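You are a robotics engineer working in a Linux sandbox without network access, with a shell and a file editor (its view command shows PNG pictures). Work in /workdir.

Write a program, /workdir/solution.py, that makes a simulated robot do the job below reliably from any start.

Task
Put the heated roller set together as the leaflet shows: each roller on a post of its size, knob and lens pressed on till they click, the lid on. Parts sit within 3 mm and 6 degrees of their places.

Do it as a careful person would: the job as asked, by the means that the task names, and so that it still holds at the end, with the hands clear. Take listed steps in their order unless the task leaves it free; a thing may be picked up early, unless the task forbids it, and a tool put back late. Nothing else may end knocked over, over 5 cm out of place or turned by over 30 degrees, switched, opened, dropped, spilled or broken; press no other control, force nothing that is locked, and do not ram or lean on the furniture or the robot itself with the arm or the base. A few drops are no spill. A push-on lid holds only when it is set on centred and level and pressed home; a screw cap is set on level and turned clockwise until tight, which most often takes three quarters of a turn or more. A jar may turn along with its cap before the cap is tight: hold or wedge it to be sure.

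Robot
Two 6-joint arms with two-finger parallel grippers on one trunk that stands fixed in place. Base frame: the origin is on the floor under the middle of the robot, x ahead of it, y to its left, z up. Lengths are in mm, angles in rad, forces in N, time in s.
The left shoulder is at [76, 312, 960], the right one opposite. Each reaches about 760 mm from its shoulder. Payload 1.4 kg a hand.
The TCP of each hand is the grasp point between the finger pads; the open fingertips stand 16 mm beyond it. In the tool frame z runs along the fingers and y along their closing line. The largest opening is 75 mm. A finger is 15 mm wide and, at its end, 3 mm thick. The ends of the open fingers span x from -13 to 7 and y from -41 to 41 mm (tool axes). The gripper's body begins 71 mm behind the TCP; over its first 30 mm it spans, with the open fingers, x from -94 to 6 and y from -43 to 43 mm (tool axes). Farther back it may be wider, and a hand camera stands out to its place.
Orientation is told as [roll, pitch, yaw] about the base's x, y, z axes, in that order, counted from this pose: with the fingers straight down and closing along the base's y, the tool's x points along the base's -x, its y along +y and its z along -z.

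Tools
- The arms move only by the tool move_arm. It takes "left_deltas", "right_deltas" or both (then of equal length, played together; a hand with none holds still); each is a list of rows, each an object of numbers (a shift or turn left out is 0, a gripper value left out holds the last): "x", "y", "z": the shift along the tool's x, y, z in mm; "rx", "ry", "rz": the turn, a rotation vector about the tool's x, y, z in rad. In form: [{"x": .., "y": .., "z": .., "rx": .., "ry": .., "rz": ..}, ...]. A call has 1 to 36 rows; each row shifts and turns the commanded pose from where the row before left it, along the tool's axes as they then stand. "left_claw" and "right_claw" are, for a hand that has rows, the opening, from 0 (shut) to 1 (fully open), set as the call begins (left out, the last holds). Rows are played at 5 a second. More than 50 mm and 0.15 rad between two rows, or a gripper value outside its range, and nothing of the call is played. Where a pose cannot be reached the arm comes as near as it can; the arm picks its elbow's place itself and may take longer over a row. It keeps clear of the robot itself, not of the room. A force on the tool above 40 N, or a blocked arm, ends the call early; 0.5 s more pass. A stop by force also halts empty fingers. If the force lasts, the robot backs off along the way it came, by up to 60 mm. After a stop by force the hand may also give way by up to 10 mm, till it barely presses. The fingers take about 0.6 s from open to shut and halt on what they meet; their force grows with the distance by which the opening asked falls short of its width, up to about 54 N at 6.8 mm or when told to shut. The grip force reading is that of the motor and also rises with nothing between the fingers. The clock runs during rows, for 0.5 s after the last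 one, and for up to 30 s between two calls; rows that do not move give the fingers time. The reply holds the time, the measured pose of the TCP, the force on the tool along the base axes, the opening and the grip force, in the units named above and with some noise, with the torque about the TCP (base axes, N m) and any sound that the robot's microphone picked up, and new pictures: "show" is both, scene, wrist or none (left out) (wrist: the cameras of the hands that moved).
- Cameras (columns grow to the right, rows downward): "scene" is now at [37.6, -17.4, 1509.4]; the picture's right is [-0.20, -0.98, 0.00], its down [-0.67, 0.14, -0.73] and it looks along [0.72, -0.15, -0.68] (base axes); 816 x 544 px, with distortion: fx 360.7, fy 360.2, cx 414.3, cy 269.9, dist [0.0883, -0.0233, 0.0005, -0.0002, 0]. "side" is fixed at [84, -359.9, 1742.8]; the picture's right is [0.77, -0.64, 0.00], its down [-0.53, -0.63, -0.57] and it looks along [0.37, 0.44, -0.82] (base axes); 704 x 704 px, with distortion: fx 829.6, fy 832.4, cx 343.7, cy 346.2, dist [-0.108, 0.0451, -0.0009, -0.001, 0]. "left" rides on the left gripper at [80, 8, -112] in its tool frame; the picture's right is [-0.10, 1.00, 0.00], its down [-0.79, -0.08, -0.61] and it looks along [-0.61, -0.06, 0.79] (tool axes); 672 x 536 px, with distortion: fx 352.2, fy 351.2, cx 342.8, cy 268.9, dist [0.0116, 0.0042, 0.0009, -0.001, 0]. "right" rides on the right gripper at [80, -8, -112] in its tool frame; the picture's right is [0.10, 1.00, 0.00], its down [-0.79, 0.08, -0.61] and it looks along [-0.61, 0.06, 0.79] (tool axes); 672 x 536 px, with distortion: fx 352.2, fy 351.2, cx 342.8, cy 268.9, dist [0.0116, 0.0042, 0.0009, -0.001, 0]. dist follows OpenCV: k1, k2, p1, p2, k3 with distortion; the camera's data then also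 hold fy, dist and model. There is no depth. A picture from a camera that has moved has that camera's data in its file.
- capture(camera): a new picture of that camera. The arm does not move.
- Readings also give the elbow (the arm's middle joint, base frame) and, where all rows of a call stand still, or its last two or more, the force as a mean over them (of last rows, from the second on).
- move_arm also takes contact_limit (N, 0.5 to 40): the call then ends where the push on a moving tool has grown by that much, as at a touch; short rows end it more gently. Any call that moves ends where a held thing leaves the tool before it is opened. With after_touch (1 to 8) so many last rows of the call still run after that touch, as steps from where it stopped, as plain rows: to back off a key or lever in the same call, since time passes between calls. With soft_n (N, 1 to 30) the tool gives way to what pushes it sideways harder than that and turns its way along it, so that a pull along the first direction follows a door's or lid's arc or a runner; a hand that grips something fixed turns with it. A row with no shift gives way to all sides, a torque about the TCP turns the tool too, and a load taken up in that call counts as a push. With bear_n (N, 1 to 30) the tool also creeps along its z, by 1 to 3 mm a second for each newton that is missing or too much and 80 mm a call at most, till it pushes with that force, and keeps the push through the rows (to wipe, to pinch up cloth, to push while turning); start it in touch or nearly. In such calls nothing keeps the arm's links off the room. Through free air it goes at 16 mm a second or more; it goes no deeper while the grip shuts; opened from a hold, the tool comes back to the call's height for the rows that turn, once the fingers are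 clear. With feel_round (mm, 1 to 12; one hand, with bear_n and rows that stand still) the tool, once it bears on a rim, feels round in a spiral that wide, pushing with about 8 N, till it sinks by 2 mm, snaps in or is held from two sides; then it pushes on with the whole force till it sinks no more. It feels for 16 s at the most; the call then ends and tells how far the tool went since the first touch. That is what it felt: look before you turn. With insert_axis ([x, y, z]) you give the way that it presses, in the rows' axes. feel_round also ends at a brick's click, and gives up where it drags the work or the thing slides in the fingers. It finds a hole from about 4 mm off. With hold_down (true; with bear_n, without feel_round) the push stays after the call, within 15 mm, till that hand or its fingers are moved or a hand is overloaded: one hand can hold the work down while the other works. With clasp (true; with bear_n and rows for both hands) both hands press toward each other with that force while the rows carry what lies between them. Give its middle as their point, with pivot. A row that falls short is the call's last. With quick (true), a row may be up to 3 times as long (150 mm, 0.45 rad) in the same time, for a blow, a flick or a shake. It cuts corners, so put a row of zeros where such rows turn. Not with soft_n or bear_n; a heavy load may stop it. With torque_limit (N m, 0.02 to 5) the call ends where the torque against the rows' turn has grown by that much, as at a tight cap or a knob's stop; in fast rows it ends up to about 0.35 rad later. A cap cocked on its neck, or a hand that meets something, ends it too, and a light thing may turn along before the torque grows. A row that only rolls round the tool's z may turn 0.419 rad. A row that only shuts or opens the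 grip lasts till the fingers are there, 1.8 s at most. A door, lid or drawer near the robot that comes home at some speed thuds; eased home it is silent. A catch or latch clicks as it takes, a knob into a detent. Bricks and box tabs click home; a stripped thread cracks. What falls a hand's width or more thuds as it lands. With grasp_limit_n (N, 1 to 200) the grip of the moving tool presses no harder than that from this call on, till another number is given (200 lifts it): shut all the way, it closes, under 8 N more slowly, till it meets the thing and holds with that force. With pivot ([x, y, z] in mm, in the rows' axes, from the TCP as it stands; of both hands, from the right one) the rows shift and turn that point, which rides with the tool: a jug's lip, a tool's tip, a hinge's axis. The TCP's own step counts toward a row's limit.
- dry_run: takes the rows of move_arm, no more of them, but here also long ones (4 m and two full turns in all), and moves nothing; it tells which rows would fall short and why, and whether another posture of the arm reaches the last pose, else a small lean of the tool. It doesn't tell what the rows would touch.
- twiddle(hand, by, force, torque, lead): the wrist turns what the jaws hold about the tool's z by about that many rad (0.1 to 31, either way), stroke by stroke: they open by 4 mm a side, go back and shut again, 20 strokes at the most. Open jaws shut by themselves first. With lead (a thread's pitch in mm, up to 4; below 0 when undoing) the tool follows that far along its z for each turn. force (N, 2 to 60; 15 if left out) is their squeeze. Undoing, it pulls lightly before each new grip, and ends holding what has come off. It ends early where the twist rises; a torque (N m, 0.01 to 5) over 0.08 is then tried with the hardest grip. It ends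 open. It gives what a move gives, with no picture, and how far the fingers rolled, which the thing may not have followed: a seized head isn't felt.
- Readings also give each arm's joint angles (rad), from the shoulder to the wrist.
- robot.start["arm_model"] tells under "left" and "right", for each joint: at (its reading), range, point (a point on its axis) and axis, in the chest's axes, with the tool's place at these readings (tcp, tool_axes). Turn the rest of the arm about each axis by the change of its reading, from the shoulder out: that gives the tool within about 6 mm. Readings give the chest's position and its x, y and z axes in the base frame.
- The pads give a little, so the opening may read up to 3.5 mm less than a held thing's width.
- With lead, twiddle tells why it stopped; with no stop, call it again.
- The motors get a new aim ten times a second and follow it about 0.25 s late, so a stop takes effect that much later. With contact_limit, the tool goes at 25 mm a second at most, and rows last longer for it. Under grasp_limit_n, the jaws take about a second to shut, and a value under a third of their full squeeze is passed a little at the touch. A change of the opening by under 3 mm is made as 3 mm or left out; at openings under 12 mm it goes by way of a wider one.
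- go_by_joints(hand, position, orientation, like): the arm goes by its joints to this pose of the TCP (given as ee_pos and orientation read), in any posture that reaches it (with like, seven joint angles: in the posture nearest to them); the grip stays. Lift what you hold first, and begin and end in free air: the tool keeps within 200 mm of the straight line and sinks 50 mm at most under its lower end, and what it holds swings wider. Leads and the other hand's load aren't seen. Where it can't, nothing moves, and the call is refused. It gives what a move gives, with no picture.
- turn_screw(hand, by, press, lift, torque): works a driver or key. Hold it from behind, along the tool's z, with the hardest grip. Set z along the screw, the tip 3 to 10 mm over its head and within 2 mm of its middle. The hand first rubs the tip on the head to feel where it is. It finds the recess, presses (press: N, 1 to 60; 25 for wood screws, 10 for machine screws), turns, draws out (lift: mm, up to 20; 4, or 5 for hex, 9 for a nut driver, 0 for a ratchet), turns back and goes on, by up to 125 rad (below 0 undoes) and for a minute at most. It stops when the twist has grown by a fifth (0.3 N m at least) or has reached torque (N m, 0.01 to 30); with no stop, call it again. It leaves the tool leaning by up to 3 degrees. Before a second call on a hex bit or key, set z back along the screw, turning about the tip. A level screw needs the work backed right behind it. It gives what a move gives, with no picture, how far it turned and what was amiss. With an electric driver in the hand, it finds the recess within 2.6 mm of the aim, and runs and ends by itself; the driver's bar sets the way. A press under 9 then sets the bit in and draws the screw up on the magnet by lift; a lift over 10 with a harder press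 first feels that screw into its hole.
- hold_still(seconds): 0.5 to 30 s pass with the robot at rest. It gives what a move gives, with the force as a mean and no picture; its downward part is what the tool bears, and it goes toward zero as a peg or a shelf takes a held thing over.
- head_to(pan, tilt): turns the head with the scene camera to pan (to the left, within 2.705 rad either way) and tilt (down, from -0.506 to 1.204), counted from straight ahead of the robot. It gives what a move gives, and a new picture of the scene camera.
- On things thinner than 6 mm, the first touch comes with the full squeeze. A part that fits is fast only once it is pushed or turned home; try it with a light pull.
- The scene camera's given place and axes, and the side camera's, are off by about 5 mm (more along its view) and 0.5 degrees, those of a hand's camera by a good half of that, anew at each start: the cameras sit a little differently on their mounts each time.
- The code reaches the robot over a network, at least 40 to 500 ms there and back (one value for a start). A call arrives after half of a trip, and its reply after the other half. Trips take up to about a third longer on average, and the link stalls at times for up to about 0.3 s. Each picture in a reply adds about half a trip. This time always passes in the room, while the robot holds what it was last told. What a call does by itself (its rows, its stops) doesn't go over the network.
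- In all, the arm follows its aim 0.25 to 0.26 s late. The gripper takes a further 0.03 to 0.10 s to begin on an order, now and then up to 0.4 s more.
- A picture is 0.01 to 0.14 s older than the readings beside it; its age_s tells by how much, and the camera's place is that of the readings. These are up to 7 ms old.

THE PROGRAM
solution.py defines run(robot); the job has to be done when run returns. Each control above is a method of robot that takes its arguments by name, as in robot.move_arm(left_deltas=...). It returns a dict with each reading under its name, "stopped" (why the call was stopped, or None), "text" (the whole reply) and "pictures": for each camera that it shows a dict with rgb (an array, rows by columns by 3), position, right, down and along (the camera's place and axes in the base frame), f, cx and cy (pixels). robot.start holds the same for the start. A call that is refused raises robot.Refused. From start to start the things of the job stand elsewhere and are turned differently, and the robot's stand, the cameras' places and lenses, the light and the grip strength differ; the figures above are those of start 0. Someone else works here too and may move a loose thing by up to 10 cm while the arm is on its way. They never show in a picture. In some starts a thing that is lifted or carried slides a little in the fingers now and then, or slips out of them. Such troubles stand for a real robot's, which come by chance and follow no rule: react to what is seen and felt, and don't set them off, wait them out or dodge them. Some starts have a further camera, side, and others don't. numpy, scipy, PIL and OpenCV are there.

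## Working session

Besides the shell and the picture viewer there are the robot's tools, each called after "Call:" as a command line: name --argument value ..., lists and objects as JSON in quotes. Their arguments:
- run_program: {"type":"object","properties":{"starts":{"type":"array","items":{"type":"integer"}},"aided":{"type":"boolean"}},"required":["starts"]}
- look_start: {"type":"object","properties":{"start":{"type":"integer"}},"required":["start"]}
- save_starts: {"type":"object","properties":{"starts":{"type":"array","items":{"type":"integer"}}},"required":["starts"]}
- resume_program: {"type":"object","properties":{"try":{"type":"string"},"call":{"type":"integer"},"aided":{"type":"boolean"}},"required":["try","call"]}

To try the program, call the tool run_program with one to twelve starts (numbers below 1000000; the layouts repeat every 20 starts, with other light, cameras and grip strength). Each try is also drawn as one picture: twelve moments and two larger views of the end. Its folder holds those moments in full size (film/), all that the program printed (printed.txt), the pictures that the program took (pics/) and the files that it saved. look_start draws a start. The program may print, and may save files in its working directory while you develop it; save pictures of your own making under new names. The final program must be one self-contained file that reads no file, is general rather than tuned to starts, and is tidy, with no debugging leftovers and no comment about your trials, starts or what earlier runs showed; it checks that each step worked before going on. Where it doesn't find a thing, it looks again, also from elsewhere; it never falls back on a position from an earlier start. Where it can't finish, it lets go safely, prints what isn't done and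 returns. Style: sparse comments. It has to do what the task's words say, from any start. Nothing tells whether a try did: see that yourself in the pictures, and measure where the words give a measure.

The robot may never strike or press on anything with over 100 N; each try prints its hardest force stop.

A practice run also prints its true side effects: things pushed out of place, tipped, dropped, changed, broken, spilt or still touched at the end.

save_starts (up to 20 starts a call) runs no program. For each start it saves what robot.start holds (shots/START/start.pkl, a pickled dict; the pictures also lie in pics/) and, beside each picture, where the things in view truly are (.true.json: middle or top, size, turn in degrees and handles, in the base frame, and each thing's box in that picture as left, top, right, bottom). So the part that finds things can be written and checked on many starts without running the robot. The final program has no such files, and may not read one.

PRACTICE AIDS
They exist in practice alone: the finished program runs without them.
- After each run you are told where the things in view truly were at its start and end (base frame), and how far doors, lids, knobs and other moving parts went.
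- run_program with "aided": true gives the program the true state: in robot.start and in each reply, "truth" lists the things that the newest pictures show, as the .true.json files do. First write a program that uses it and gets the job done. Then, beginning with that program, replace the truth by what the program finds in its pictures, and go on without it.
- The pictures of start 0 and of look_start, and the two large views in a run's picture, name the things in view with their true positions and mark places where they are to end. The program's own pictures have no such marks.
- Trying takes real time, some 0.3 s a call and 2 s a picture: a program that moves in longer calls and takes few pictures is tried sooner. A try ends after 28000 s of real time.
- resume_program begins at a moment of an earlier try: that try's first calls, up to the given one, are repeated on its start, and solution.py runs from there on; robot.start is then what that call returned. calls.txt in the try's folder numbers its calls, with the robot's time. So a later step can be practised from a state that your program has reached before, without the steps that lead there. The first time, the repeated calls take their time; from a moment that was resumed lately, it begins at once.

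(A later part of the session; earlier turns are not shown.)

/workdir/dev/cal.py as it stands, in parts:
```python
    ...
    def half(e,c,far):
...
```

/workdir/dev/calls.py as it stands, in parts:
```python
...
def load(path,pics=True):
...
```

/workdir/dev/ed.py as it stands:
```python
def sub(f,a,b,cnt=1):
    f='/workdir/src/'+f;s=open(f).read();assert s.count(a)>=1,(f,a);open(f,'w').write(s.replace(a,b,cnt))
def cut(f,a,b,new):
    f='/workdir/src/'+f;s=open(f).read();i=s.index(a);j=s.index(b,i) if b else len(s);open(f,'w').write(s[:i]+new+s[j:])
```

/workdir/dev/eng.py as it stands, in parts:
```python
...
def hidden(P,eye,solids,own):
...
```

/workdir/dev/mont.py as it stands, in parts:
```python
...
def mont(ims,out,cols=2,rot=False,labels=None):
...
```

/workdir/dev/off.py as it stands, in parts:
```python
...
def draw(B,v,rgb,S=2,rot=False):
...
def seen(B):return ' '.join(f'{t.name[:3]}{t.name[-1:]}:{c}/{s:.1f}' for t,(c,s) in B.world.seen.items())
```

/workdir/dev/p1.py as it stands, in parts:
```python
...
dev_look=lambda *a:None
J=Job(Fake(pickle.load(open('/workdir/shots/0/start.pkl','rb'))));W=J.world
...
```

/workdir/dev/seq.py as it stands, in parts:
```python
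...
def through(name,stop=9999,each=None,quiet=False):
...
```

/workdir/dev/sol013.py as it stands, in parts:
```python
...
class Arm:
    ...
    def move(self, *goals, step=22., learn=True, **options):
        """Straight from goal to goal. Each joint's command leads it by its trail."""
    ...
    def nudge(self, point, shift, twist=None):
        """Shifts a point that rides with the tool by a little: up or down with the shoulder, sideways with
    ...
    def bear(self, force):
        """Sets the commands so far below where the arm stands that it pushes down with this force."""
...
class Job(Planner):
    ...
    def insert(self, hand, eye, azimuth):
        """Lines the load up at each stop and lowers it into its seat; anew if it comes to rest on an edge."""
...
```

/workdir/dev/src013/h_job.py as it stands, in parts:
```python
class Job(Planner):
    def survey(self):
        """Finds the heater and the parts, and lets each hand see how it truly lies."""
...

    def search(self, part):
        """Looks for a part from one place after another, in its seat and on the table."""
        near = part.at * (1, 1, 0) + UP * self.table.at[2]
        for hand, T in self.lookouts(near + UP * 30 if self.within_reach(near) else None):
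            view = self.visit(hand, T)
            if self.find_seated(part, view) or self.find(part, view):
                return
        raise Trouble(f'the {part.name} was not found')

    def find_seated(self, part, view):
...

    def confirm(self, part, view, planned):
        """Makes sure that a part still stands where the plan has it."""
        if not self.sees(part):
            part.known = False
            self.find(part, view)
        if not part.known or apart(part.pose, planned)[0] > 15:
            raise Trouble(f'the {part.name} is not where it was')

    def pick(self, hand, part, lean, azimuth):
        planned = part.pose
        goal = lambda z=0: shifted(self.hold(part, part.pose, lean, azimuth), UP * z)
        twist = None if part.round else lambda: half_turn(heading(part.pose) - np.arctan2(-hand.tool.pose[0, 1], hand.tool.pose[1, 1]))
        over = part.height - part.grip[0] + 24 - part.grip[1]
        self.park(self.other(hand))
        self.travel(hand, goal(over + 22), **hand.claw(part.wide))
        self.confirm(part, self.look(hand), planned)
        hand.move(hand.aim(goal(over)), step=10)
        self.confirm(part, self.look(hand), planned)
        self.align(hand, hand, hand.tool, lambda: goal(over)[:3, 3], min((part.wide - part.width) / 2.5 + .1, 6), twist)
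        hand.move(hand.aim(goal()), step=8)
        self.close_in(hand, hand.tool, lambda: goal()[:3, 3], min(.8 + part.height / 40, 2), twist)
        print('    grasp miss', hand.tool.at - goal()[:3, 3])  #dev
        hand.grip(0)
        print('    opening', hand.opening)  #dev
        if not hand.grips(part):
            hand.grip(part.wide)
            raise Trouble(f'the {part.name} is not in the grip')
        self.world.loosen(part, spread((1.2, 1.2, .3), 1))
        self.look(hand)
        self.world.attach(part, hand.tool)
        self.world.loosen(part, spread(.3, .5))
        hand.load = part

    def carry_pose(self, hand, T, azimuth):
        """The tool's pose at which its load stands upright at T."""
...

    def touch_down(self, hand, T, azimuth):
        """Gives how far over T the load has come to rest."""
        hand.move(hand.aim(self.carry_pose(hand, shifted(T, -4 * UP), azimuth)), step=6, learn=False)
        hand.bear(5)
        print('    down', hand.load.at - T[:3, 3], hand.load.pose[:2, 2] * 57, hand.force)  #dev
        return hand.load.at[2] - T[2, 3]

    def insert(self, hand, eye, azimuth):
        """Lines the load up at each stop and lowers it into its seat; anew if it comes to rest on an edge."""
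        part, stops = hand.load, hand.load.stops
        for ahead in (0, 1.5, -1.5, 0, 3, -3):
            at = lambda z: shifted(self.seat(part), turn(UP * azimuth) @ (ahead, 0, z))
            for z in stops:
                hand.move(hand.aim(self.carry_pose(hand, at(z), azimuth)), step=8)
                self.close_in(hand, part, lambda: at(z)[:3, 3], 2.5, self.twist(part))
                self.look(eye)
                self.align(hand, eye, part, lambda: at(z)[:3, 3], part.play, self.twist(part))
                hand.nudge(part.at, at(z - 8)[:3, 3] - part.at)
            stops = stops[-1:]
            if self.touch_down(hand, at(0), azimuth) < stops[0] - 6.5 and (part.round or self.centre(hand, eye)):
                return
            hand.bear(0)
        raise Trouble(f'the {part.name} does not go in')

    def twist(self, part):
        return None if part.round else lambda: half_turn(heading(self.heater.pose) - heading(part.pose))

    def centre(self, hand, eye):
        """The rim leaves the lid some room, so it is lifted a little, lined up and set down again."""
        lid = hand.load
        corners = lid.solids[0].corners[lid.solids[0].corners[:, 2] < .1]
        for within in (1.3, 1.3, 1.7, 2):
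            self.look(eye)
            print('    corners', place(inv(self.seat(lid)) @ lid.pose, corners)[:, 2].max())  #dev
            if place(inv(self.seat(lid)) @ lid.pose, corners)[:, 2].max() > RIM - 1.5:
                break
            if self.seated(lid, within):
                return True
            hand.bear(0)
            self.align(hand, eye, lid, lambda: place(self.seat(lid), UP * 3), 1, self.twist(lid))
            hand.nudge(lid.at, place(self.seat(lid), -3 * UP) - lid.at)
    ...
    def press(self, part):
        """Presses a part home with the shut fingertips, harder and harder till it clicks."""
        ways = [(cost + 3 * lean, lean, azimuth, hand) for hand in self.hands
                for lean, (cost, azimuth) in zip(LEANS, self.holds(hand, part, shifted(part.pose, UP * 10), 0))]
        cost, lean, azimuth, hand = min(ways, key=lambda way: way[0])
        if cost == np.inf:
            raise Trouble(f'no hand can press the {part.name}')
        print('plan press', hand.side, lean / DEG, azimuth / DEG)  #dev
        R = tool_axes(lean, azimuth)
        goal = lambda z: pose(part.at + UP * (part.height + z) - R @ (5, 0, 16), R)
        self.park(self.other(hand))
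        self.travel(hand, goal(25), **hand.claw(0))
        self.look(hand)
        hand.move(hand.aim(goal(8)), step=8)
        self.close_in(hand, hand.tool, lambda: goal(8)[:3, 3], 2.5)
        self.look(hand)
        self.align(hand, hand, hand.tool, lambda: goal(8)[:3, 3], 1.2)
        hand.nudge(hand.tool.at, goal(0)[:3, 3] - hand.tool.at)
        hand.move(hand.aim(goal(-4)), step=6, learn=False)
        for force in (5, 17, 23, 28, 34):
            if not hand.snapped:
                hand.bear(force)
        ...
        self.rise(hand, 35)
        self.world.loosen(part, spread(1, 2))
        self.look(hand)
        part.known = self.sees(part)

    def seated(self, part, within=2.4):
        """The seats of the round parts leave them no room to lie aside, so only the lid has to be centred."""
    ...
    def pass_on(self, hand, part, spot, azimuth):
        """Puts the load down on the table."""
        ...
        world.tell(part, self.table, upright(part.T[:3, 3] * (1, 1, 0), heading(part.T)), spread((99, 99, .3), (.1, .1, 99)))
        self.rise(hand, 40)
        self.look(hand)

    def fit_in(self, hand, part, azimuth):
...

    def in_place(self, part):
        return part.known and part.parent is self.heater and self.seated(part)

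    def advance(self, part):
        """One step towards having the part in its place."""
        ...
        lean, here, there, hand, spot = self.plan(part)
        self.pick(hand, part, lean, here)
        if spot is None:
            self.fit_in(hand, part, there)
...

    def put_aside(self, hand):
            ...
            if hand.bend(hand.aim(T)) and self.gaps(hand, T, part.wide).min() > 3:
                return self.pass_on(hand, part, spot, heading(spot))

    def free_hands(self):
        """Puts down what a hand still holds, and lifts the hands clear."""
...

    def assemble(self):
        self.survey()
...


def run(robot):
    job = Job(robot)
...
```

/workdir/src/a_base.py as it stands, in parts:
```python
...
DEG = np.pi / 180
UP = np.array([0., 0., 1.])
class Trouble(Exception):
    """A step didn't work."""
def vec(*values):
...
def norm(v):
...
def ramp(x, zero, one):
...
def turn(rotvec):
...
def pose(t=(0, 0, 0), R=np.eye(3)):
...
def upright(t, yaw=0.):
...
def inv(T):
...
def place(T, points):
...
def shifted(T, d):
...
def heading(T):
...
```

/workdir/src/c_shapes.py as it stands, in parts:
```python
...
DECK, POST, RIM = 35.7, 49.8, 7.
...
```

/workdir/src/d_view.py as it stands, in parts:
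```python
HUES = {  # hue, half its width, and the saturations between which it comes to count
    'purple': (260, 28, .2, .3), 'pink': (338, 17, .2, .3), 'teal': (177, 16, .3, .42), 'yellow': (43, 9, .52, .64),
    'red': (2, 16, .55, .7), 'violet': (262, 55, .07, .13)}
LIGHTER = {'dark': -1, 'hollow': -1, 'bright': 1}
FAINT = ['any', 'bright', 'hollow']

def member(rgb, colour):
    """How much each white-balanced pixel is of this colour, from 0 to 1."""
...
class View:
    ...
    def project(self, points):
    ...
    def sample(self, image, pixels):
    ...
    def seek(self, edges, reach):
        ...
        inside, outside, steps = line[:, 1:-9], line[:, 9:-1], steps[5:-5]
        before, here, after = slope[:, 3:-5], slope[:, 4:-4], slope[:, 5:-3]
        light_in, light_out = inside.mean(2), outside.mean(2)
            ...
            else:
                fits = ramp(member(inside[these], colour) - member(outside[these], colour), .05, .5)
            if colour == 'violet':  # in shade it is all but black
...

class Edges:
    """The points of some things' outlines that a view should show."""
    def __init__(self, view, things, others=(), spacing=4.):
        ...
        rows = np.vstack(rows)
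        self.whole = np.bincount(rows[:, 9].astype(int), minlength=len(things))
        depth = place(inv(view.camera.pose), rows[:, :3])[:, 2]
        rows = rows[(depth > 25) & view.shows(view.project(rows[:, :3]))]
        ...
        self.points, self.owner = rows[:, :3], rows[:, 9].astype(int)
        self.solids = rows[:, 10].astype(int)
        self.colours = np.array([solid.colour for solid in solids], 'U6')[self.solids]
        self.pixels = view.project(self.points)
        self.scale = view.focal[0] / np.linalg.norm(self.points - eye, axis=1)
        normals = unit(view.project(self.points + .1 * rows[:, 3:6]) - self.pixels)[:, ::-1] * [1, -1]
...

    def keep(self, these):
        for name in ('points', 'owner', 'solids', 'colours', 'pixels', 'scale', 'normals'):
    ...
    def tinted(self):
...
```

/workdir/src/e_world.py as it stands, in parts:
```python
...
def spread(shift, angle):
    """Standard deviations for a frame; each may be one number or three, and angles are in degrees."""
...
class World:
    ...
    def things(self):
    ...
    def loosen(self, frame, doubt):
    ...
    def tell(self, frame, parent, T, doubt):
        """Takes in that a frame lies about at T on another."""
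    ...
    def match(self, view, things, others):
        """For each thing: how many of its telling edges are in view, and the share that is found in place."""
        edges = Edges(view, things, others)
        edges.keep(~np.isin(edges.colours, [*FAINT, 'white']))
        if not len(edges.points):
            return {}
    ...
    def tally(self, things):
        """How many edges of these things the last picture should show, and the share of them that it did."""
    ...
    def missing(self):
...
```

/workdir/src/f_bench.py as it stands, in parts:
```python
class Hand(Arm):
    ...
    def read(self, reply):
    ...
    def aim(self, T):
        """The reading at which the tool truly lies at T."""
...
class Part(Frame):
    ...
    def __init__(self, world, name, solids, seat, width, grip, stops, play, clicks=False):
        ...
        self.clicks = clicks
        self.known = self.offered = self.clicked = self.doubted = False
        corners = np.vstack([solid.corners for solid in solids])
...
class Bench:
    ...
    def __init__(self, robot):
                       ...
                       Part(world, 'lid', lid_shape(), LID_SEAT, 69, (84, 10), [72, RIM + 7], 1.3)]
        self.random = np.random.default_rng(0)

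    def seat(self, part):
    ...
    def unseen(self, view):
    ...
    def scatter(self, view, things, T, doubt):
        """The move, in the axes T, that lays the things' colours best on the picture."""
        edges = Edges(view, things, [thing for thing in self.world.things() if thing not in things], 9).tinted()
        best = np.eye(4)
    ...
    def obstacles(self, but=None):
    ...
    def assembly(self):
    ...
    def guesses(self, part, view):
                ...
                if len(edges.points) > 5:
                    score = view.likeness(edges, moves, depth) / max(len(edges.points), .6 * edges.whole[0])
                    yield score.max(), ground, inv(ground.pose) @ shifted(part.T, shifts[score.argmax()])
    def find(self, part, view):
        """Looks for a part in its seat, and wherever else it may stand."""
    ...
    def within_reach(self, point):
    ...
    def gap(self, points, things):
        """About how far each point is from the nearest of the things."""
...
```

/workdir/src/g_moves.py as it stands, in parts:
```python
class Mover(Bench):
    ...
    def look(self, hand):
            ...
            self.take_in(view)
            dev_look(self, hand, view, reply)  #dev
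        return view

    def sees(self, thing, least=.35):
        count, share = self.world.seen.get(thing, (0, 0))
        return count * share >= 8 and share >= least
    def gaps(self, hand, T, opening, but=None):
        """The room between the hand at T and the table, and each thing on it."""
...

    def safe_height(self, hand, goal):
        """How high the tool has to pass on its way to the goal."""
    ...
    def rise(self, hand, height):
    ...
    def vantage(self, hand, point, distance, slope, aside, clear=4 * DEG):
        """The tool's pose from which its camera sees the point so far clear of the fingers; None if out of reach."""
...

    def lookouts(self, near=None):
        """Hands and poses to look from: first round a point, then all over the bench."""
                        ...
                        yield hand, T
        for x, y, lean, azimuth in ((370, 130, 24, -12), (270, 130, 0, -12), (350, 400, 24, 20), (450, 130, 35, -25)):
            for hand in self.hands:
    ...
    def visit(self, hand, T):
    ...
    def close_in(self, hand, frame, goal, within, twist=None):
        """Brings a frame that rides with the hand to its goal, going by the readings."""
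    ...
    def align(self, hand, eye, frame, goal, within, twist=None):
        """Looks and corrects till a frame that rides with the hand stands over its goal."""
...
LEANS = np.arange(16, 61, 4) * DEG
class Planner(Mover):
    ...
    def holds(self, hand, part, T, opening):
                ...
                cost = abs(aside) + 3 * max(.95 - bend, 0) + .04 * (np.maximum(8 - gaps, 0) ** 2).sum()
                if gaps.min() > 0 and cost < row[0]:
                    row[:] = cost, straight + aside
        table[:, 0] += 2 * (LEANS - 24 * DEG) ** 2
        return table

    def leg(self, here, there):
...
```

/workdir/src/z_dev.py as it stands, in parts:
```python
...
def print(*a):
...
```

```bash
cd /workdir; cat > dev/t3.py <<'E'
__name__='x'
exec(open('/workdir/dev/seq.py').read())
ims=[];labs=[]
for a in sys.argv[2:]:
    name,ns=a.split(':');ns=[int(x) for x in ns.split(',')]
    def each(B,i,h,v,rgb,r):
        if i in ns:
            im=draw(B,v,rgb,3);p=B.parts[int(sys.argv[1])];c=(v.project(p.at+UP*p.height/2)*3).astype(int)
            im=np.pad(im,((400,400),(400,400),(0,0)))[c[1]+400-280:c[1]+400+220,c[0]+400-400:c[0]+400+350];ims.append(im);labs.append(f'{name} {i}')
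            print(i,inv(B.seat(p))[:3]@p.pose[:,3])
    through(name,max(ns),each,True)
mont(ims,'/workdir/v/a.jpg',2,True,labs)
E
python3 dev/t3.py 6 013_start8:163,224 013_start9:140,216
```

```text
163 [2.3 0.5 4.2]
224 [-0.   0.2  3.5]
013_start8 rms [2.  2.8 2.6 0.4 0.5 0.6 0.4 0.6 0.5 0.4 0.4 0.3] share 0.78 err [1.1 0.8 1.1] heater [  6.9 -11.5  -0.1]
140 [-0.3 -0.6  1.3]
216 [-0.1  1.   0. ]
013_start9 rms [2.7 2.5 1.4 0.4 0.3 0.7 0.3 0.6 0.2 0.3 0.3 0.3] share 0.82 err [0.7 0.7 0.6] heater [-5.8  8.  -2.1]
```

View /workdir/v/a.jpg

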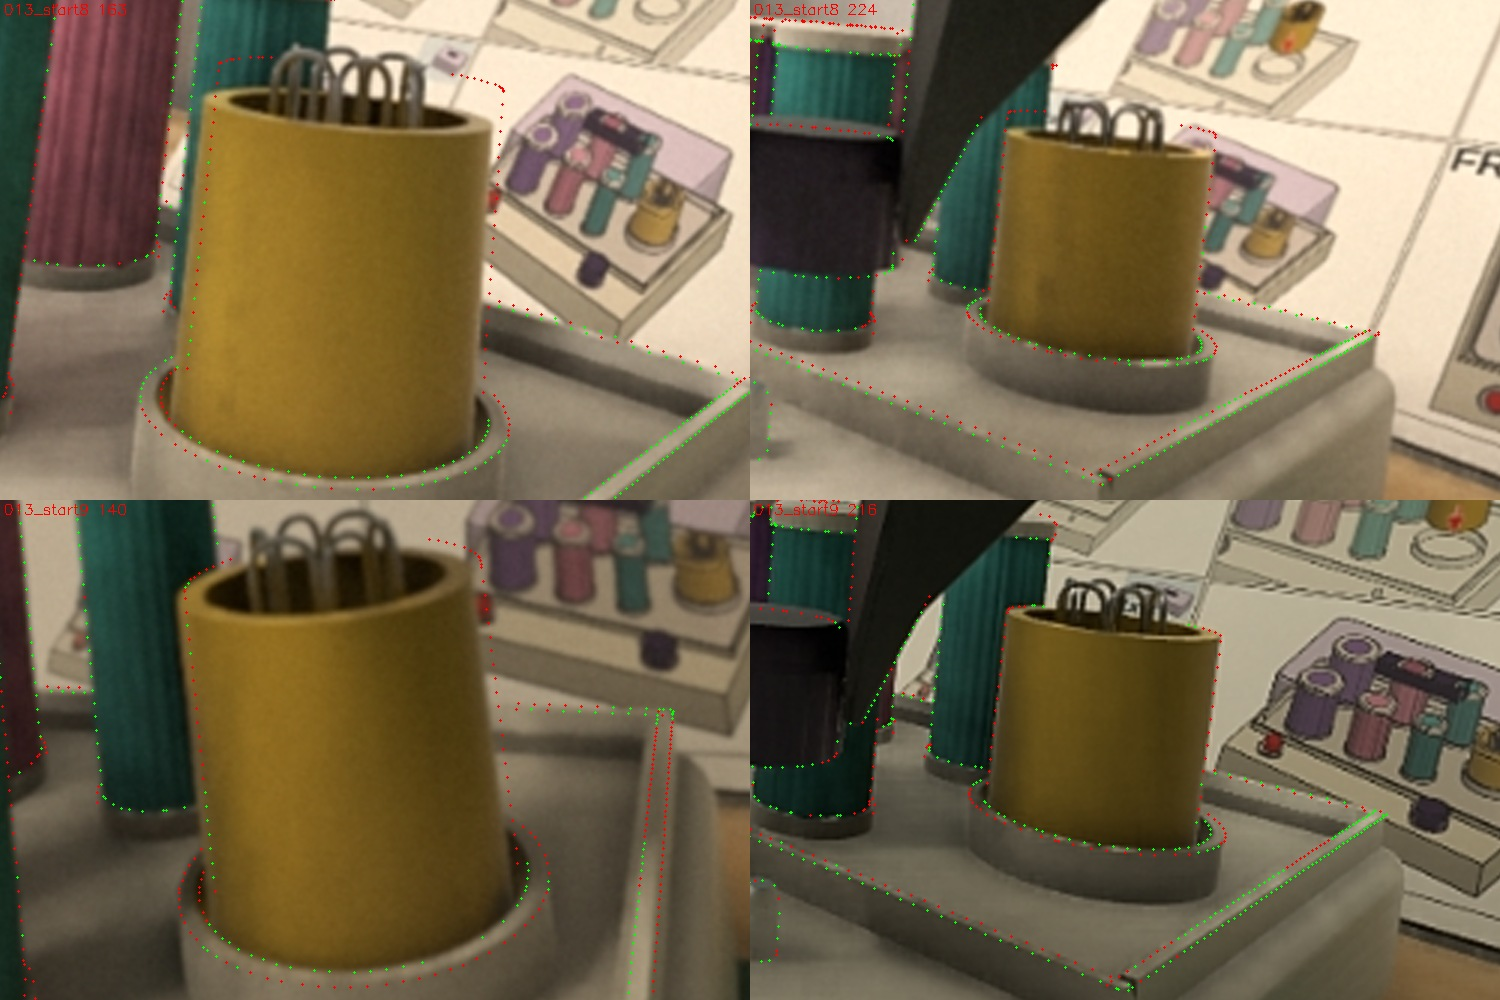

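```bash
cd /workdir; cat > dev/t4.py <<'E'
__name__='x'
exec(open('/workdir/dev/seq.py').read())
acc={}
def each(B,i,h,v,rgb,r):
    sk=B.unseen(v);th=[t for t in B.world.things() if t not in sk];e=Edges(v,th,sk)
    for col in('yellow','teal','purple','pink','red'):
        m=(e.colours==col)&(e.scale>1.8)&(abs(e.normals[:,0])>.85)
        if m.sum():
            st=np.array([-4,-3,-2,-1.5,-1,-.6,0,.6,1.5]);px=e.pixels[m][:,None]+st[:,None]*e.scale[m][:,None,None]*e.normals[m][:,None]
            s=v.sample(v.image,px);hsv=cv2.cvtColor(s,cv2.COLOR_RGB2HSV)
            acc.setdefault(col,[]).append(np.dstack([hsv,member(s,col)]))
for a in sys.argv[1:]:through(a.split(':')[0],int(a.split(':')[1]),each,True)
np.set_printoptions(precision=2)
for c,v in acc.items():
    v=np.vstack(v);print(c,len(v));print(' hue',np.median(v[...,0],0).round());print(' sat',np.percentile(v[...,1],25,0),np.median(v[...,1],0));print(' mem',v[...,3].mean(0))
E
python3 dev/t4.py 013_start9:216 013_start16:250
```

```text
013_start9 rms [2.7 2.5 1.4 0.4 0.3 0.7 0.3 0.6 0.2 0.3 0.3 0.3] share 0.82 err [0.7 0.7 0.6] heater [-5.8  8.  -2.1]
     took turn_camera 293 326
013_start16 rms [1.5 1.5 1.3 0.4 0.3 0.7 0.3 0.4 0.2 0.3 0.2 0.3] share 0.84 err [1.1 0.6 0.7] heater [2.3 1.  0.3]
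purple 3234
 hue [267. 267. 268. 268. 269. 271. 273. 268.  53.]
 sat [0.41 0.4  0.4  0.39 0.35 0.26 0.11 0.03 0.04] [0.42 0.42 0.41 0.41 0.38 0.31 0.16 0.07 0.08]
 mem [0.88 0.89 0.89 0.88 0.86 0.69 0.14 0.07 0.06]
pink 3216
 hue [341. 341. 341. 341. 342. 344. 346. 101.  69.]
 sat [0.4  0.4  0.39 0.39 0.36 0.3  0.15 0.07 0.06] [0.41 0.41 0.4  0.4  0.38 0.33 0.19 0.1  0.1 ]
 mem [0.94 0.95 0.96 0.96 0.95 0.87 0.26 0.07 0.03]
teal 2396
 hue [181. 181. 180. 180. 179. 178. 172. 160. 139.]
 sat [0.58 0.57 0.57 0.55 0.5  0.38 0.15 0.06 0.05] [0.59 0.59 0.59 0.58 0.55 0.48 0.25 0.13 0.12]
 mem [0.96 0.95 0.95 0.95 0.92 0.78 0.32 0.04 0.01]
yellow 505
 hue [ 47.  47.  46.  46.  46.  45.  45.  47. 121.]
 sat [0.69 0.67 0.65 0.63 0.57 0.5  0.33 0.15 0.12] [0.73 0.72 0.7  0.67 0.62 0.56 0.4  0.3  0.23]
 mem [0.93 0.91 0.86 0.81 0.66 0.3  0.03 0.01 0.  ]
red 444
 hue [  4.   5.   5.   5.   6.   7.  12.  29. 121.]
 sat [0.78 0.79 0.76 0.73 0.64 0.53 0.31 0.21 0.17] [0.82 0.82 0.8  0.78 0.73 0.63 0.46 0.27 0.21]
 mem [0.97 0.96 0.93 0.87 0.75 0.51 0.09 0.   0.  ]
```

```bash
cd /workdir; cat > /tmp/e4.py <<'E'
import sys;sys.path.insert(0,'/workdir/dev')
from ed import *
sub('d_view.py',"""        before, here, after = slope""","""        deeper = self.sample(self.image, pixels[:, 5:-5] - (np.maximum(1.3 * edges.scale, 2)[:, None] * edges.normals)[:, None])
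        before, here, after = slope""")
sub('d_view.py',"fits = ramp(member(inside[these], colour) - member(outside[these], colour), .05, .5)","""own = np.maximum(member(inside[these], colour), .7 * member(deeper[these], colour))
                fits = ramp(own - member(outside[these], colour), .05, .5)""")
E
python3 /tmp/e4.py
(python3 dev/seq.py 013_start11:259 013_start8:225 013_start12 > /tmp/a.txt 2>&1 &  python3 dev/seq.py 013_start16 013_start9:217 013_start19 > /tmp/b.txt 2>&1; wait); cut -c1-220 /tmp/a.txt /tmp/b.txt
```

```text
16 l inn [-1.4 -0.6 -2.  -0.1  0.  -0. ] sd [4.  5.6 4.4 0.8 0.8 0.8] lar:134/0.6 | err [-0.6  5.   4.4]
137 l inn [-1.6  1.5  0.7 -0.2  0.  -0.4] sd [4.  4.  4.  0.8 0.9 0.9] med:44/1.0 med:127/0.8 sma:45/0.6 sma:129/1.0 pin:19/0.4 len:10/1.0 lid:183/0.8 | err [ 2.8 -2.7 -1.1]
139 l inn [ 0.3 -2.6  1.4  0.2  0.2 -0. ] sd [1.6 1.6 1.6 0.4 0.4 0.4] med:130/0.5 sma:169/0.9 pin:22/0.9 len:12/0.8 kno:28/0.8 lid:157/0.8 | err [ 2.2 -3.3 -0. ]
178 l inn [-0.3 -0.5 -0.1 -0.   0.1 -0. ] sd [1.5 1.5 1.5 0.4 0.4 0.4] pin:19/0.0 len:21/0.6 kno:15/1.0 lid:4/1.0 
013_start11 rms [4.4 1.9 1.9 0.4 0.2 1.8 0.5 0.4 0.3 0.4 0.2 0.5] share 0.82 err [1.1 1.4 1.2] heater [3.  1.4 0.8]
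16 l inn [ 1.1  0.1 -3.5  0.1 -0.6 -0. ] sd [4.  5.1 4.4 0.8 0.8 0.8] lar:130/0.6 | err [-2.9  2.3  5.1]
163 r inn [ 0.1  1.2  0.4 -0.3 -0.   0.1] sd [1.6 1.7 1.8 0.5 0.4 0.4] lar:49/0.7 med:56/0.4 med:60/0.7 sma:55/0.4 sma:109/0.6 pin:62/0.5 lid:16/0.8 
224 r inn [ 2.5 -3.2  1.2  0.   0.2 -0.3] sd [3.9 4.  3.9 0.8 0.8 0.8] hea:19/0.9 lar:6/0.0 lar:42/0.7 med:39/1.0 sma:12/0.8 sma:56/0.5 pin:43/0.3 len:12/0.9 kno:47/0.6 lid:45/0.0 | err [ 0.5  0.1 -0.6]
013_start8 rms [2.  2.8 2.7 0.4 0.5 0.6 0.4 0.6 0.5 0.3 0.3 0.3] share 0.8 err [1.1 0.7 1.1] heater [  6.8 -12.   -0.1]
221 r inn [-0.4 -1.7 -4.8 -0.2  0.1 -0. ] sd [4.8 4.6 5.1 1.  0.9 0.9] lar:8/0.0 lar:2/0.0 med:3/0.0 med:5/0.0 sma:16/0.2 sma:51/0.5 pin:31/0.5 kno:65/0.8 lid:238/0.6 
229 r inn [ 2.2  3.4  0.1  0.4  0.3 -0.3] sd [4.1 4.2 4.  0.8 0.8 0.8] hea:22/0.9 lar:33/0.2 lar:32/1.0 med:6/1.0 med:6/0.0 sma:37/0.6 sma:47/0.5 pin:43/0.4 len:14/0.4 kno:48/0.6 lid:20/0.6 | err [ 1.7  2.2 -0.8]
237 r inn [-0.4 -0.2  0.1 -0.1 -0.  -0. ] sd [0.7 0.6 0.7 0.2 0.3 0.2] hea:21/1.0 lar:7/0.1 lar:24/0.9 med:5/0.8 sma:11/0.9 sma:28/0.8 pin:50/0.4 len:12/0.7 kno:48/0.8 lid:29/0.8 | err [ 1.8  2.7 -1.8]
270 r inn [-0.9  0.  -0.5 -0.1 -0.2  0.1] sd [3.6 3.9 3.5 0.8 0.9 0.8] pin:12/0.1 lid:237/0.7 | err [1.  0.7 0.4]
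     took turn_camera 294 373
013_start12 rms [2.6 2.8 1.6 0.3 0.2 0.3 0.4 0.6 0.3 0.3 0.3 0.3] share 0.8 err [1.2 1.1 0.8] heater [-12.5   7.    0.8]
     took turn_camera 292 328
     took turn_camera 305 332
239 r inn [ 2.5 -1.7  1.8  0.1  0.3 -0.2] sd [3.9 4.  3.9 0.8 0.8 0.8] hea:21/0.7 lar:7/0.0 lar:37/0.7 med:8/0.6 med:42/0.6 sma:32/0.7 sma:45/0.4 pin:42/0.3 len:14/0.8 kno:47/0.5 | err [ 1.   1.3 -0.7]
250 r inn [ 2.1 -0.6  1.   0.2  0.1  0.1] sd [1.6 1.7 1.6 0.4 0.4 0.4] hea:20/0.9 lar:21/0.0 lar:30/0.8 med:38/0.4 med:55/0.7 sma:8/0.9 sma:69/0.5 pin:31/0.3 len:13/0.8 kno:53/0.8 
013_start16 rms [1.5 1.6 1.3 0.4 0.3 0.7 0.3 0.4 0.2 0.3 0.2 0.3] share 0.85 err [1.2 0.7 0.8] heater [2.3 0.9 0.1]
131 l inn [-1.6 -0.1 -0.3 -0.1 -0.2  0.4] sd [4.3 4.3 4.5 0.9 0.9 0.9] lar:25/0.0 lar:37/0.2 med:49/0.5 med:101/0.7 sma:64/0.6 sma:107/0.7 pin:103/0.7 lid:48/0.5 | err [-0.3  0.8  0.2]
140 l inn [ 1.8  1.3  2.1  0.   0.1 -0. ] sd [1.6 1.7 1.7 0.5 0.4 0.4] lar:27/0.1 lar:33/0.5 med:50/0.4 med:99/0.7 sma:61/0.6 sma:97/0.6 pin:61/0.5 lid:34/0.4 
013_start9 rms [2.9 2.4 1.6 0.4 0.3 0.7 0.3 0.6 0.2 0.4 0.3 0.3] share 0.82 err [0.8 0.7 0.6] heater [-5.9  8.2 -1.8]
255 r inn [-0.2  0.  -0.1 -0.  -0.1  0. ] sd [3.4 3.7 3.4 0.8 0.9 0.8] pin:14/0.1 lid:254/0.8 | err [ 1.8 -1.1 -0.7]
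     took turn_camera 238 262
013_start19 rms [1.9 2.4 2.  0.5 0.6 0.3 0.3 0.5 0.3 0.4 0.3 0.3] share 0.82 err [1.  0.7 0.8] heater [-3.6 13.8  1.3]
```

```bash
cd /workdir; cat > /tmp/e5.py <<'E'
import sys;sys.path.insert(0,'/workdir/dev')
from ed import *
sub('d_view.py',"""        self.whole = np.bincount(rows[:, 9].astype(int), minlength=len(things))
""","""        colours = np.array([solid.colour for solid in solids], 'U6')
        self.whole = np.isin(colours[rows[:, 10].astype(int)], TELLING).sum()
""")
sub('d_view.py',"""        self.solids = rows[:, 10].astype(int)
        self.colours = np.array([solid.colour for solid in solids], 'U6')[self.solids]
""","""        self.colours = colours[rows[:, 10].astype(int)]
""")
cut('d_view.py',"    def keep(self, these):","","""    def telling(self):
        these = np.isin(self.colours, TELLING)
        for name in ('points', 'owner', 'colours', 'pixels', 'scale', 'normals'):
            setattr(self, name, getattr(self, name)[these])
        return self


""")
sub('d_view.py',"FAINT = ['any', 'bright', 'hollow']","TELLING, FAINT = [*HUES, 'tint', 'dark', 'black'], ['any', 'bright', 'hollow']")
sub('e_world.py',"""        edges = Edges(view, things, others)
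        edges.keep(~np.isin(edges.colours, [*FAINT, 'white']))
""","""        edges = Edges(view, things, others).telling()
""")
sub('f_bench.py',".tinted()",".telling()",9)
sub('f_bench.py',".6 * edges.whole[0])",".7 * edges.whole)")
sub('f_bench.py',"count / (.5 * len(Edges(view, [part]).telling().points) + 1))","count / (.4 * Edges(view, [part]).whole + 1))")
sub('f_bench.py',"self.offered = self.clicked = self.doubted = False","self.offered = self.clicked = self.done = False")
sub('f_bench.py',"""        self.random = np""","""        self.failures = []
        self.random = np""")

sub('g_moves.py',"""            dev_look(""","""            self.notice(view)
            dev_look(""")
sub('g_moves.py',"    def sees(self","""    def notice(self, view):
        \"\"\"Finds anew what has been moved on the table, if the rest of the picture fits.\"\"\"
        gone = [part for part in self.world.missing() if part in self.parts and part.parent is self.table]
        count, share = self.world.tally([thing for thing in self.obstacles() if thing not in gone])
        for part in gone if count > 40 and share > .6 else ():
            before = part.at  #dev
            self.find(part, view)
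            print('     notice', part.name, part.at - before)  #dev

    def sees(self""")
sub('g_moves.py',"count, share = self.world.seen.get(thing, (0, 0))","count, share = self.world.tally([thing])")
sub('g_moves.py',"    def safe_height(","""    def hidden(self, hand, T, part, foot):
        \"\"\"How far other parts reach into the sight of a part at foot, for the hand at T.\"\"\"
        line = np.linspace(place(T, hand.camera.T[:3, 3]), foot + UP * 10, 25)
        others = [thing for thing in self.obstacles(part) if thing is not self.heater]
        return max(part.half[0] - self.gap(line, others).min(), 0) * part.round

    def safe_height(""")
cut('g_moves.py',"    def lookouts(","        for x, y, lean","""    def lookouts(self, part=None, foot=None):
        \"\"\"Hands and poses to look from: first those with the best sight of a part's place, then all over the bench.\"\"\"
        if part and self.within_reach(foot):
            views = [(hand, self.vantage(hand, foot + UP * 25, 270, slope * DEG, aside * DEG))
                     for slope, aside in ((45, 0), (45, 25), (45, -25), (35, 0), (35, 40), (35, -40))
                     for hand in sorted(self.hands, key=lambda hand: norm(hand.pivots[1] - foot))]
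            yield from sorted((view for view in views if view[1] is not None), key=lambda view: self.hidden(*view, part, foot))[:4]
""")
sub('g_moves.py',"""                if gaps.min() > 0 and cost""","""                cost += .1 * self.hidden(hand, shifted(goal, UP * part.stops[0]), part, T[:3, 3])
                if gaps.min() > 0 and cost""")
sub('g_moves.py',"""        return table
""","""        for failed, lean in self.failures:
            table[:, 0] += .6 * (failed is hand) * (abs(LEANS - lean) < 6 * DEG)
        return table
""")
cut('h_job.py',"    def search(","    def confirm(","""    def search(self, part):
        \"\"\"Looks for a part from one place after another.\"\"\"
        foot = vec(*part.at[:2], self.table.at[2] + DECK * (part.parent is self.heater))
        for hand, T in self.lookouts(part, foot):
            if self.find(part, self.visit(hand, T)):
                return
        raise Trouble(f'the {part.name} was not found')

""")
sub('h_job.py',"""        self.confirm(part, self.look(hand), planned)
        hand.move(hand.aim(goal(over)), step=10)
""","""        self.confirm(part, self.look(hand), planned)
        if self.gaps(hand, goal(), part.wide, part).min() < -2:
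            raise Trouble(f'something is in the way of the {part.name}')
        hand.move(hand.aim(goal(over)), step=10)
""")
cut('h_job.py',"    def touch_down(","    def twist(","""    def touch_down(self, hand, T, azimuth):
        \"\"\"Tells whether the load has come to rest at T.\"\"\"
        hand.move(hand.aim(self.carry_pose(hand, shifted(T, -4 * UP), azimuth)), step=6, learn=False)
        hand.bear(5)
        off = hand.load.at - T[:3, 3]
        print('    down', off, hand.load.pose[:2, 2] * 57, hand.force)  #dev
        return norm(off[:2]) < 5.5 and off[2] < 3.3

    def threaded(self, hand, T, azimuth):
        \"\"\"Lets a roller down a little way first, so that it bears only lightly if it has missed its post.\"\"\"
        hand.move(hand.aim(self.carry_pose(hand, shifted(T, UP * (POST - 15)), azimuth)), step=6, learn=False)
        off = hand.load.at - T[:3, 3]
        print('    threaded', off)  #dev
        return norm(off[:2]) < 6 and off[2] < POST - 6

    def line_up(self, hand, eye, T, azimuth):
        \"\"\"Brings the load to T, just over an edge, and dips it past that edge.\"\"\"
        part = hand.load
        hand.move(hand.aim(self.carry_pose(hand, T(), azimuth)), step=8)
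        self.close_in(hand, part, lambda: T()[:3, 3], 2.5, self.twist(part))
        self.look(eye)
        count, share = self.world.tally(self.assembly())
        if count >= 14 and share < .25:
            raise Trouble('the heater is not where it was')
        self.align(hand, eye, part, lambda: T()[:3, 3], part.play, self.twist(part))
        hand.nudge(part.at, T()[:3, 3] - UP * 8 - part.at)
        aside = (T()[:3, 3] - part.at) * (1, 1, 0)
        print('    dipped', part.at - T()[:3, 3])  #dev
        if norm(aside) > 1.3 * part.play:
            hand.nudge(part.at, aside)

    def insert(self, hand, eye, azimuth):
        \"\"\"Lowers the load into its seat; anew and a little nearer or farther if it comes to rest on an edge.\"\"\"
        part, stops = hand.load, hand.load.stops
        for ahead in (0, 0, 1.5, -1.5, 3, -3):
            at = lambda z: shifted(self.seat(part), turn(UP * azimuth) @ (ahead, 0, z))
            for z in stops:
                self.line_up(hand, eye, lambda: at(z), azimuth)
            stops = stops[-1:]
            if stops[0] < POST or self.threaded(hand, at(0), azimuth):
                down = self.touch_down(hand, self.seat(part), azimuth)
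                if down if part.round else self.centre(hand, eye):
                    return
            hand.bear(0)
            self.rise(hand, max(at(stops[0])[2, 3] - part.at[2], 0))
            self.world.loosen(part, spread(.7, 1.5))
        raise Trouble(f'the {part.name} does not go in')

""")
sub('h_job.py',"""        print('plan press'""","""        self.way = hand, lean
        print('plan press'""")
sub('h_job.py',"""        self.world.loosen(part, spread(1, 2))
        self.look(hand)
        part.known = self.sees(part)
""","""        self.world.loosen(part, spread(1, 2))
        self.check(hand, part)
        if not hand.snapped:
            raise Trouble(f'the {part.name} has not clicked')
""")
cut('h_job.py',"        self.rise(hand, 40)\n\n        def dropped","    def in_place(","""        part.offered = True
        self.rise(hand, 40)
        self.check(eye, part)

    def check(self, eye, part):
        \"\"\"A part that isn't seen in its seat has to be looked for.\"\"\"
        view = self.look(eye)
        if not (self.sees(part, .5) and self.seated(part)):
            part.known = False
            self.find(part, view)

""")
sub('h_job.py',"""        self.pick(hand, part, lean, here)
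""","""        self.way = hand, lean
        self.pick(hand, part, lean, here)
""")
sub('h_job.py',"""                return self.pass_on(hand, part, spot, heading(spot))
""","""                return self.pass_on(hand, part, spot, heading(spot))
        raise Trouble(f'there is no room for the {part.name}')
""")
cut('h_job.py',"    def assemble(","def run(","""    def recover(self, part):
        self.failures.append(self.way)
        self.free_hands()
        if part.known:
            self.visit(*next(self.lookouts(part, self.seat(part)[:3, 3])))

    def finish(self, part):
        self.failures, self.way = [], (None, 0)
        self.left.snapped = self.right.snapped = False
        for _ in range(16):
            try:
                self.advance(part)
            except Trouble as trouble:
                if len(self.failures) > (5 if part.known else 1 + 4 * (part.parent is None)):
                    raise
                print(f'Trying again: {trouble}.')
                self.recover(part)
            if self.in_place(part) and (not part.clicks or self.left.snapped or self.right.snapped):
                doubt = spread((.6 * part.play, .6 * part.play, .4), (.5, .5, 99))
                self.world.tell(part, self.heater, upright(part.seat, heading(part.T)), doubt)
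                part.done = True
                return
        raise Trouble(f'the {part.name} could not be put in its place')

    def assemble(self):
        self.survey()
        for part in self.parts:
            self.finish(part)


""")
sub('h_job.py',"if len(self.failures) > (5 if part.known else 1 + 4 * (part.parent is None)):","if len(self.failures) > 5:")
sub('f_bench.py',"self.offered = self.clicked = self.done","self.offered = self.done")
E
python3 /tmp/e5.py; dev/mk.sh; cat dev/p1.py | head -30
```

```text
from off import *
dev_look=lambda *a:None
J=Job(Fake(pickle.load(open('/workdir/shots/0/start.pkl','rb'))));W=J.world
W.put(J.table,None,pose(UP*748),0);W.put(J.heater,J.table,pose((638,160,0)),0)
for p,xy in zip(J.parts,[(503,257),(503,187),(503,119),(503,55),(503,-45),(503,-103),(503,-197),(563,-200),(553,-140),(661,-110)]):W.put(p,J.table,pose((*xy,0)),0)
J.footprints=np.vstack([place(t.pose,t.solids[0].corners) for t in J.obstacles()])[:,:2]
print(J.left.pivots[1],J.left.home[:3,3])
for p in J.parts:
    for k in range(3):
        t=time.time();l,a,b,h,spot=J.plan(p);print('   t',round(time.time()-t,1))
        if spot is None:break
        W.put(p,J.table,inv(J.table.pose)@spot,0)
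    if p is J.parts[-1]:
        for a in (10,0,-10):print(J.vantage(J.right,vec(654,160,799),380,27*DEG,a*DEG))
    W.put(p,J.heater,pose(p.seat),0)
```

```bash
cd /workdir/dev; sed -i 's/^W.put(J.table,None/for h in J.hands:h.drift()\nW.put(J.table,None/' p1.py; cat >> p1.py <<'E'
for p in J.parts[:-1]:
    J.parts[-1].known=False
    print(p.name,[(h.side[0],T[:3,3].round().tolist(),round(J.hidden(h,T,p,p.at))) for h,T in list(J.lookouts(p,p.at))[:3]])
E
python3 p1.py
```

```text
[ 76.6 311.6 960.3] [ 286.6  361.6 1010. ]
plan large roller left 0.7 [44.  -7.3 -7.8] False
   t 2.3
plan large roller left 0.1 [ 32.  -16.3  -8.7] False
   t 1.9
plan medium roller left 1.0 [ 48.  -24.3  -2.4] False
   t 2.3
plan medium roller left 0.5 [ 36.  -31.   -3.7] False
   t 1.7
plan small roller left 1.2 [ 52.  -39.9  -6.3] False
   t 2.4
plan small roller left 0.6 [ 36.  -44.2  -8. ] False
   t 2.7
plan pin cup left 2.3 [ 56. -50.  24.] False
   t 3.6
plan lens right 4.4 [24.  12.8 36.4] (array([509.3,   7.9, 748. ]), -11)
   t 14.8
plan lens left 1.9 [ 20.  -35.1  -8.8] False
   t 4.3
plan knob right 2.0 [48.  19.7 39.6] False
   t 6.5
plan lid right 5.4 [ 48.    0.  -18.2] (array([539.3, -82.1, 748. ]), -18)
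   t 5.7
plan lid left 1.1 [ 44.  -18.2  -0. ] False
   t 1.4
[[ -0.5  -0.8   0.4 511.6]
 [ -0.6   0.7   0.4   6.7]
 [ -0.6  -0.   -0.8 925.6]
 [  0.    0.    0.    1. ]]
[[ -0.6  -0.6   0.4 487.1]
 [ -0.5   0.8   0.4  33.8]
 [ -0.6  -0.   -0.8 925.6]
 [  0.    0.    0.    1. ]]
[[ -0.7  -0.5   0.5 467.8]
 [ -0.4   0.9   0.3  64.7]
 [ -0.6   0.   -0.8 925.6]
 [  0.    0.    0.    1. ]]
large roller [('l', [590.0, 321.0, 923.0], 0), ('l', [549.0, 134.0, 946.0], 18), ('l', [532.0, 241.0, 987.0], 19)]
large roller [('l', [542.0, 233.0, 916.0], 0), ('l', [548.0, 198.0, 916.0], 0), ('l', [552.0, 267.0, 916.0], 0)]
medium roller [('l', [567.0, 317.0, 958.0], 13), ('l', [513.0, 80.0, 969.0], 15), ('l', [586.0, 192.0, 901.0], 17)]
medium roller [('l', [543.0, 190.0, 916.0], 0), ('l', [545.0, 154.0, 916.0], 0), ('l', [555.0, 223.0, 916.0], 0)]
small roller [('l', [587.0, 154.0, 901.0], 7), ('l', [370.0, 130.0, 1010.0], 17), ('r', [370.0, -130.0, 1010.0], 11)]
small roller [('l', [544.0, 152.0, 916.0], 0), ('l', [530.0, 115.0, 930.0], 0), ('l', [549.0, 194.0, 930.0], 0)]
pin cup [('r', [514.0, 2.0, 946.0], 0), ('l', [501.0, 29.0, 946.0], 0), ('l', [559.0, 118.0, 901.0], 1)]
lens [('l', [491.0, 240.0, 916.0], 0), ('l', [497.0, 205.0, 916.0], 0), ('l', [501.0, 274.0, 916.0], 0)]
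knob [('l', [495.0, 125.0, 916.0], 0), ('l', [492.0, 90.0, 916.0], 0), ('l', [513.0, 156.0, 916.0], 0)]
```

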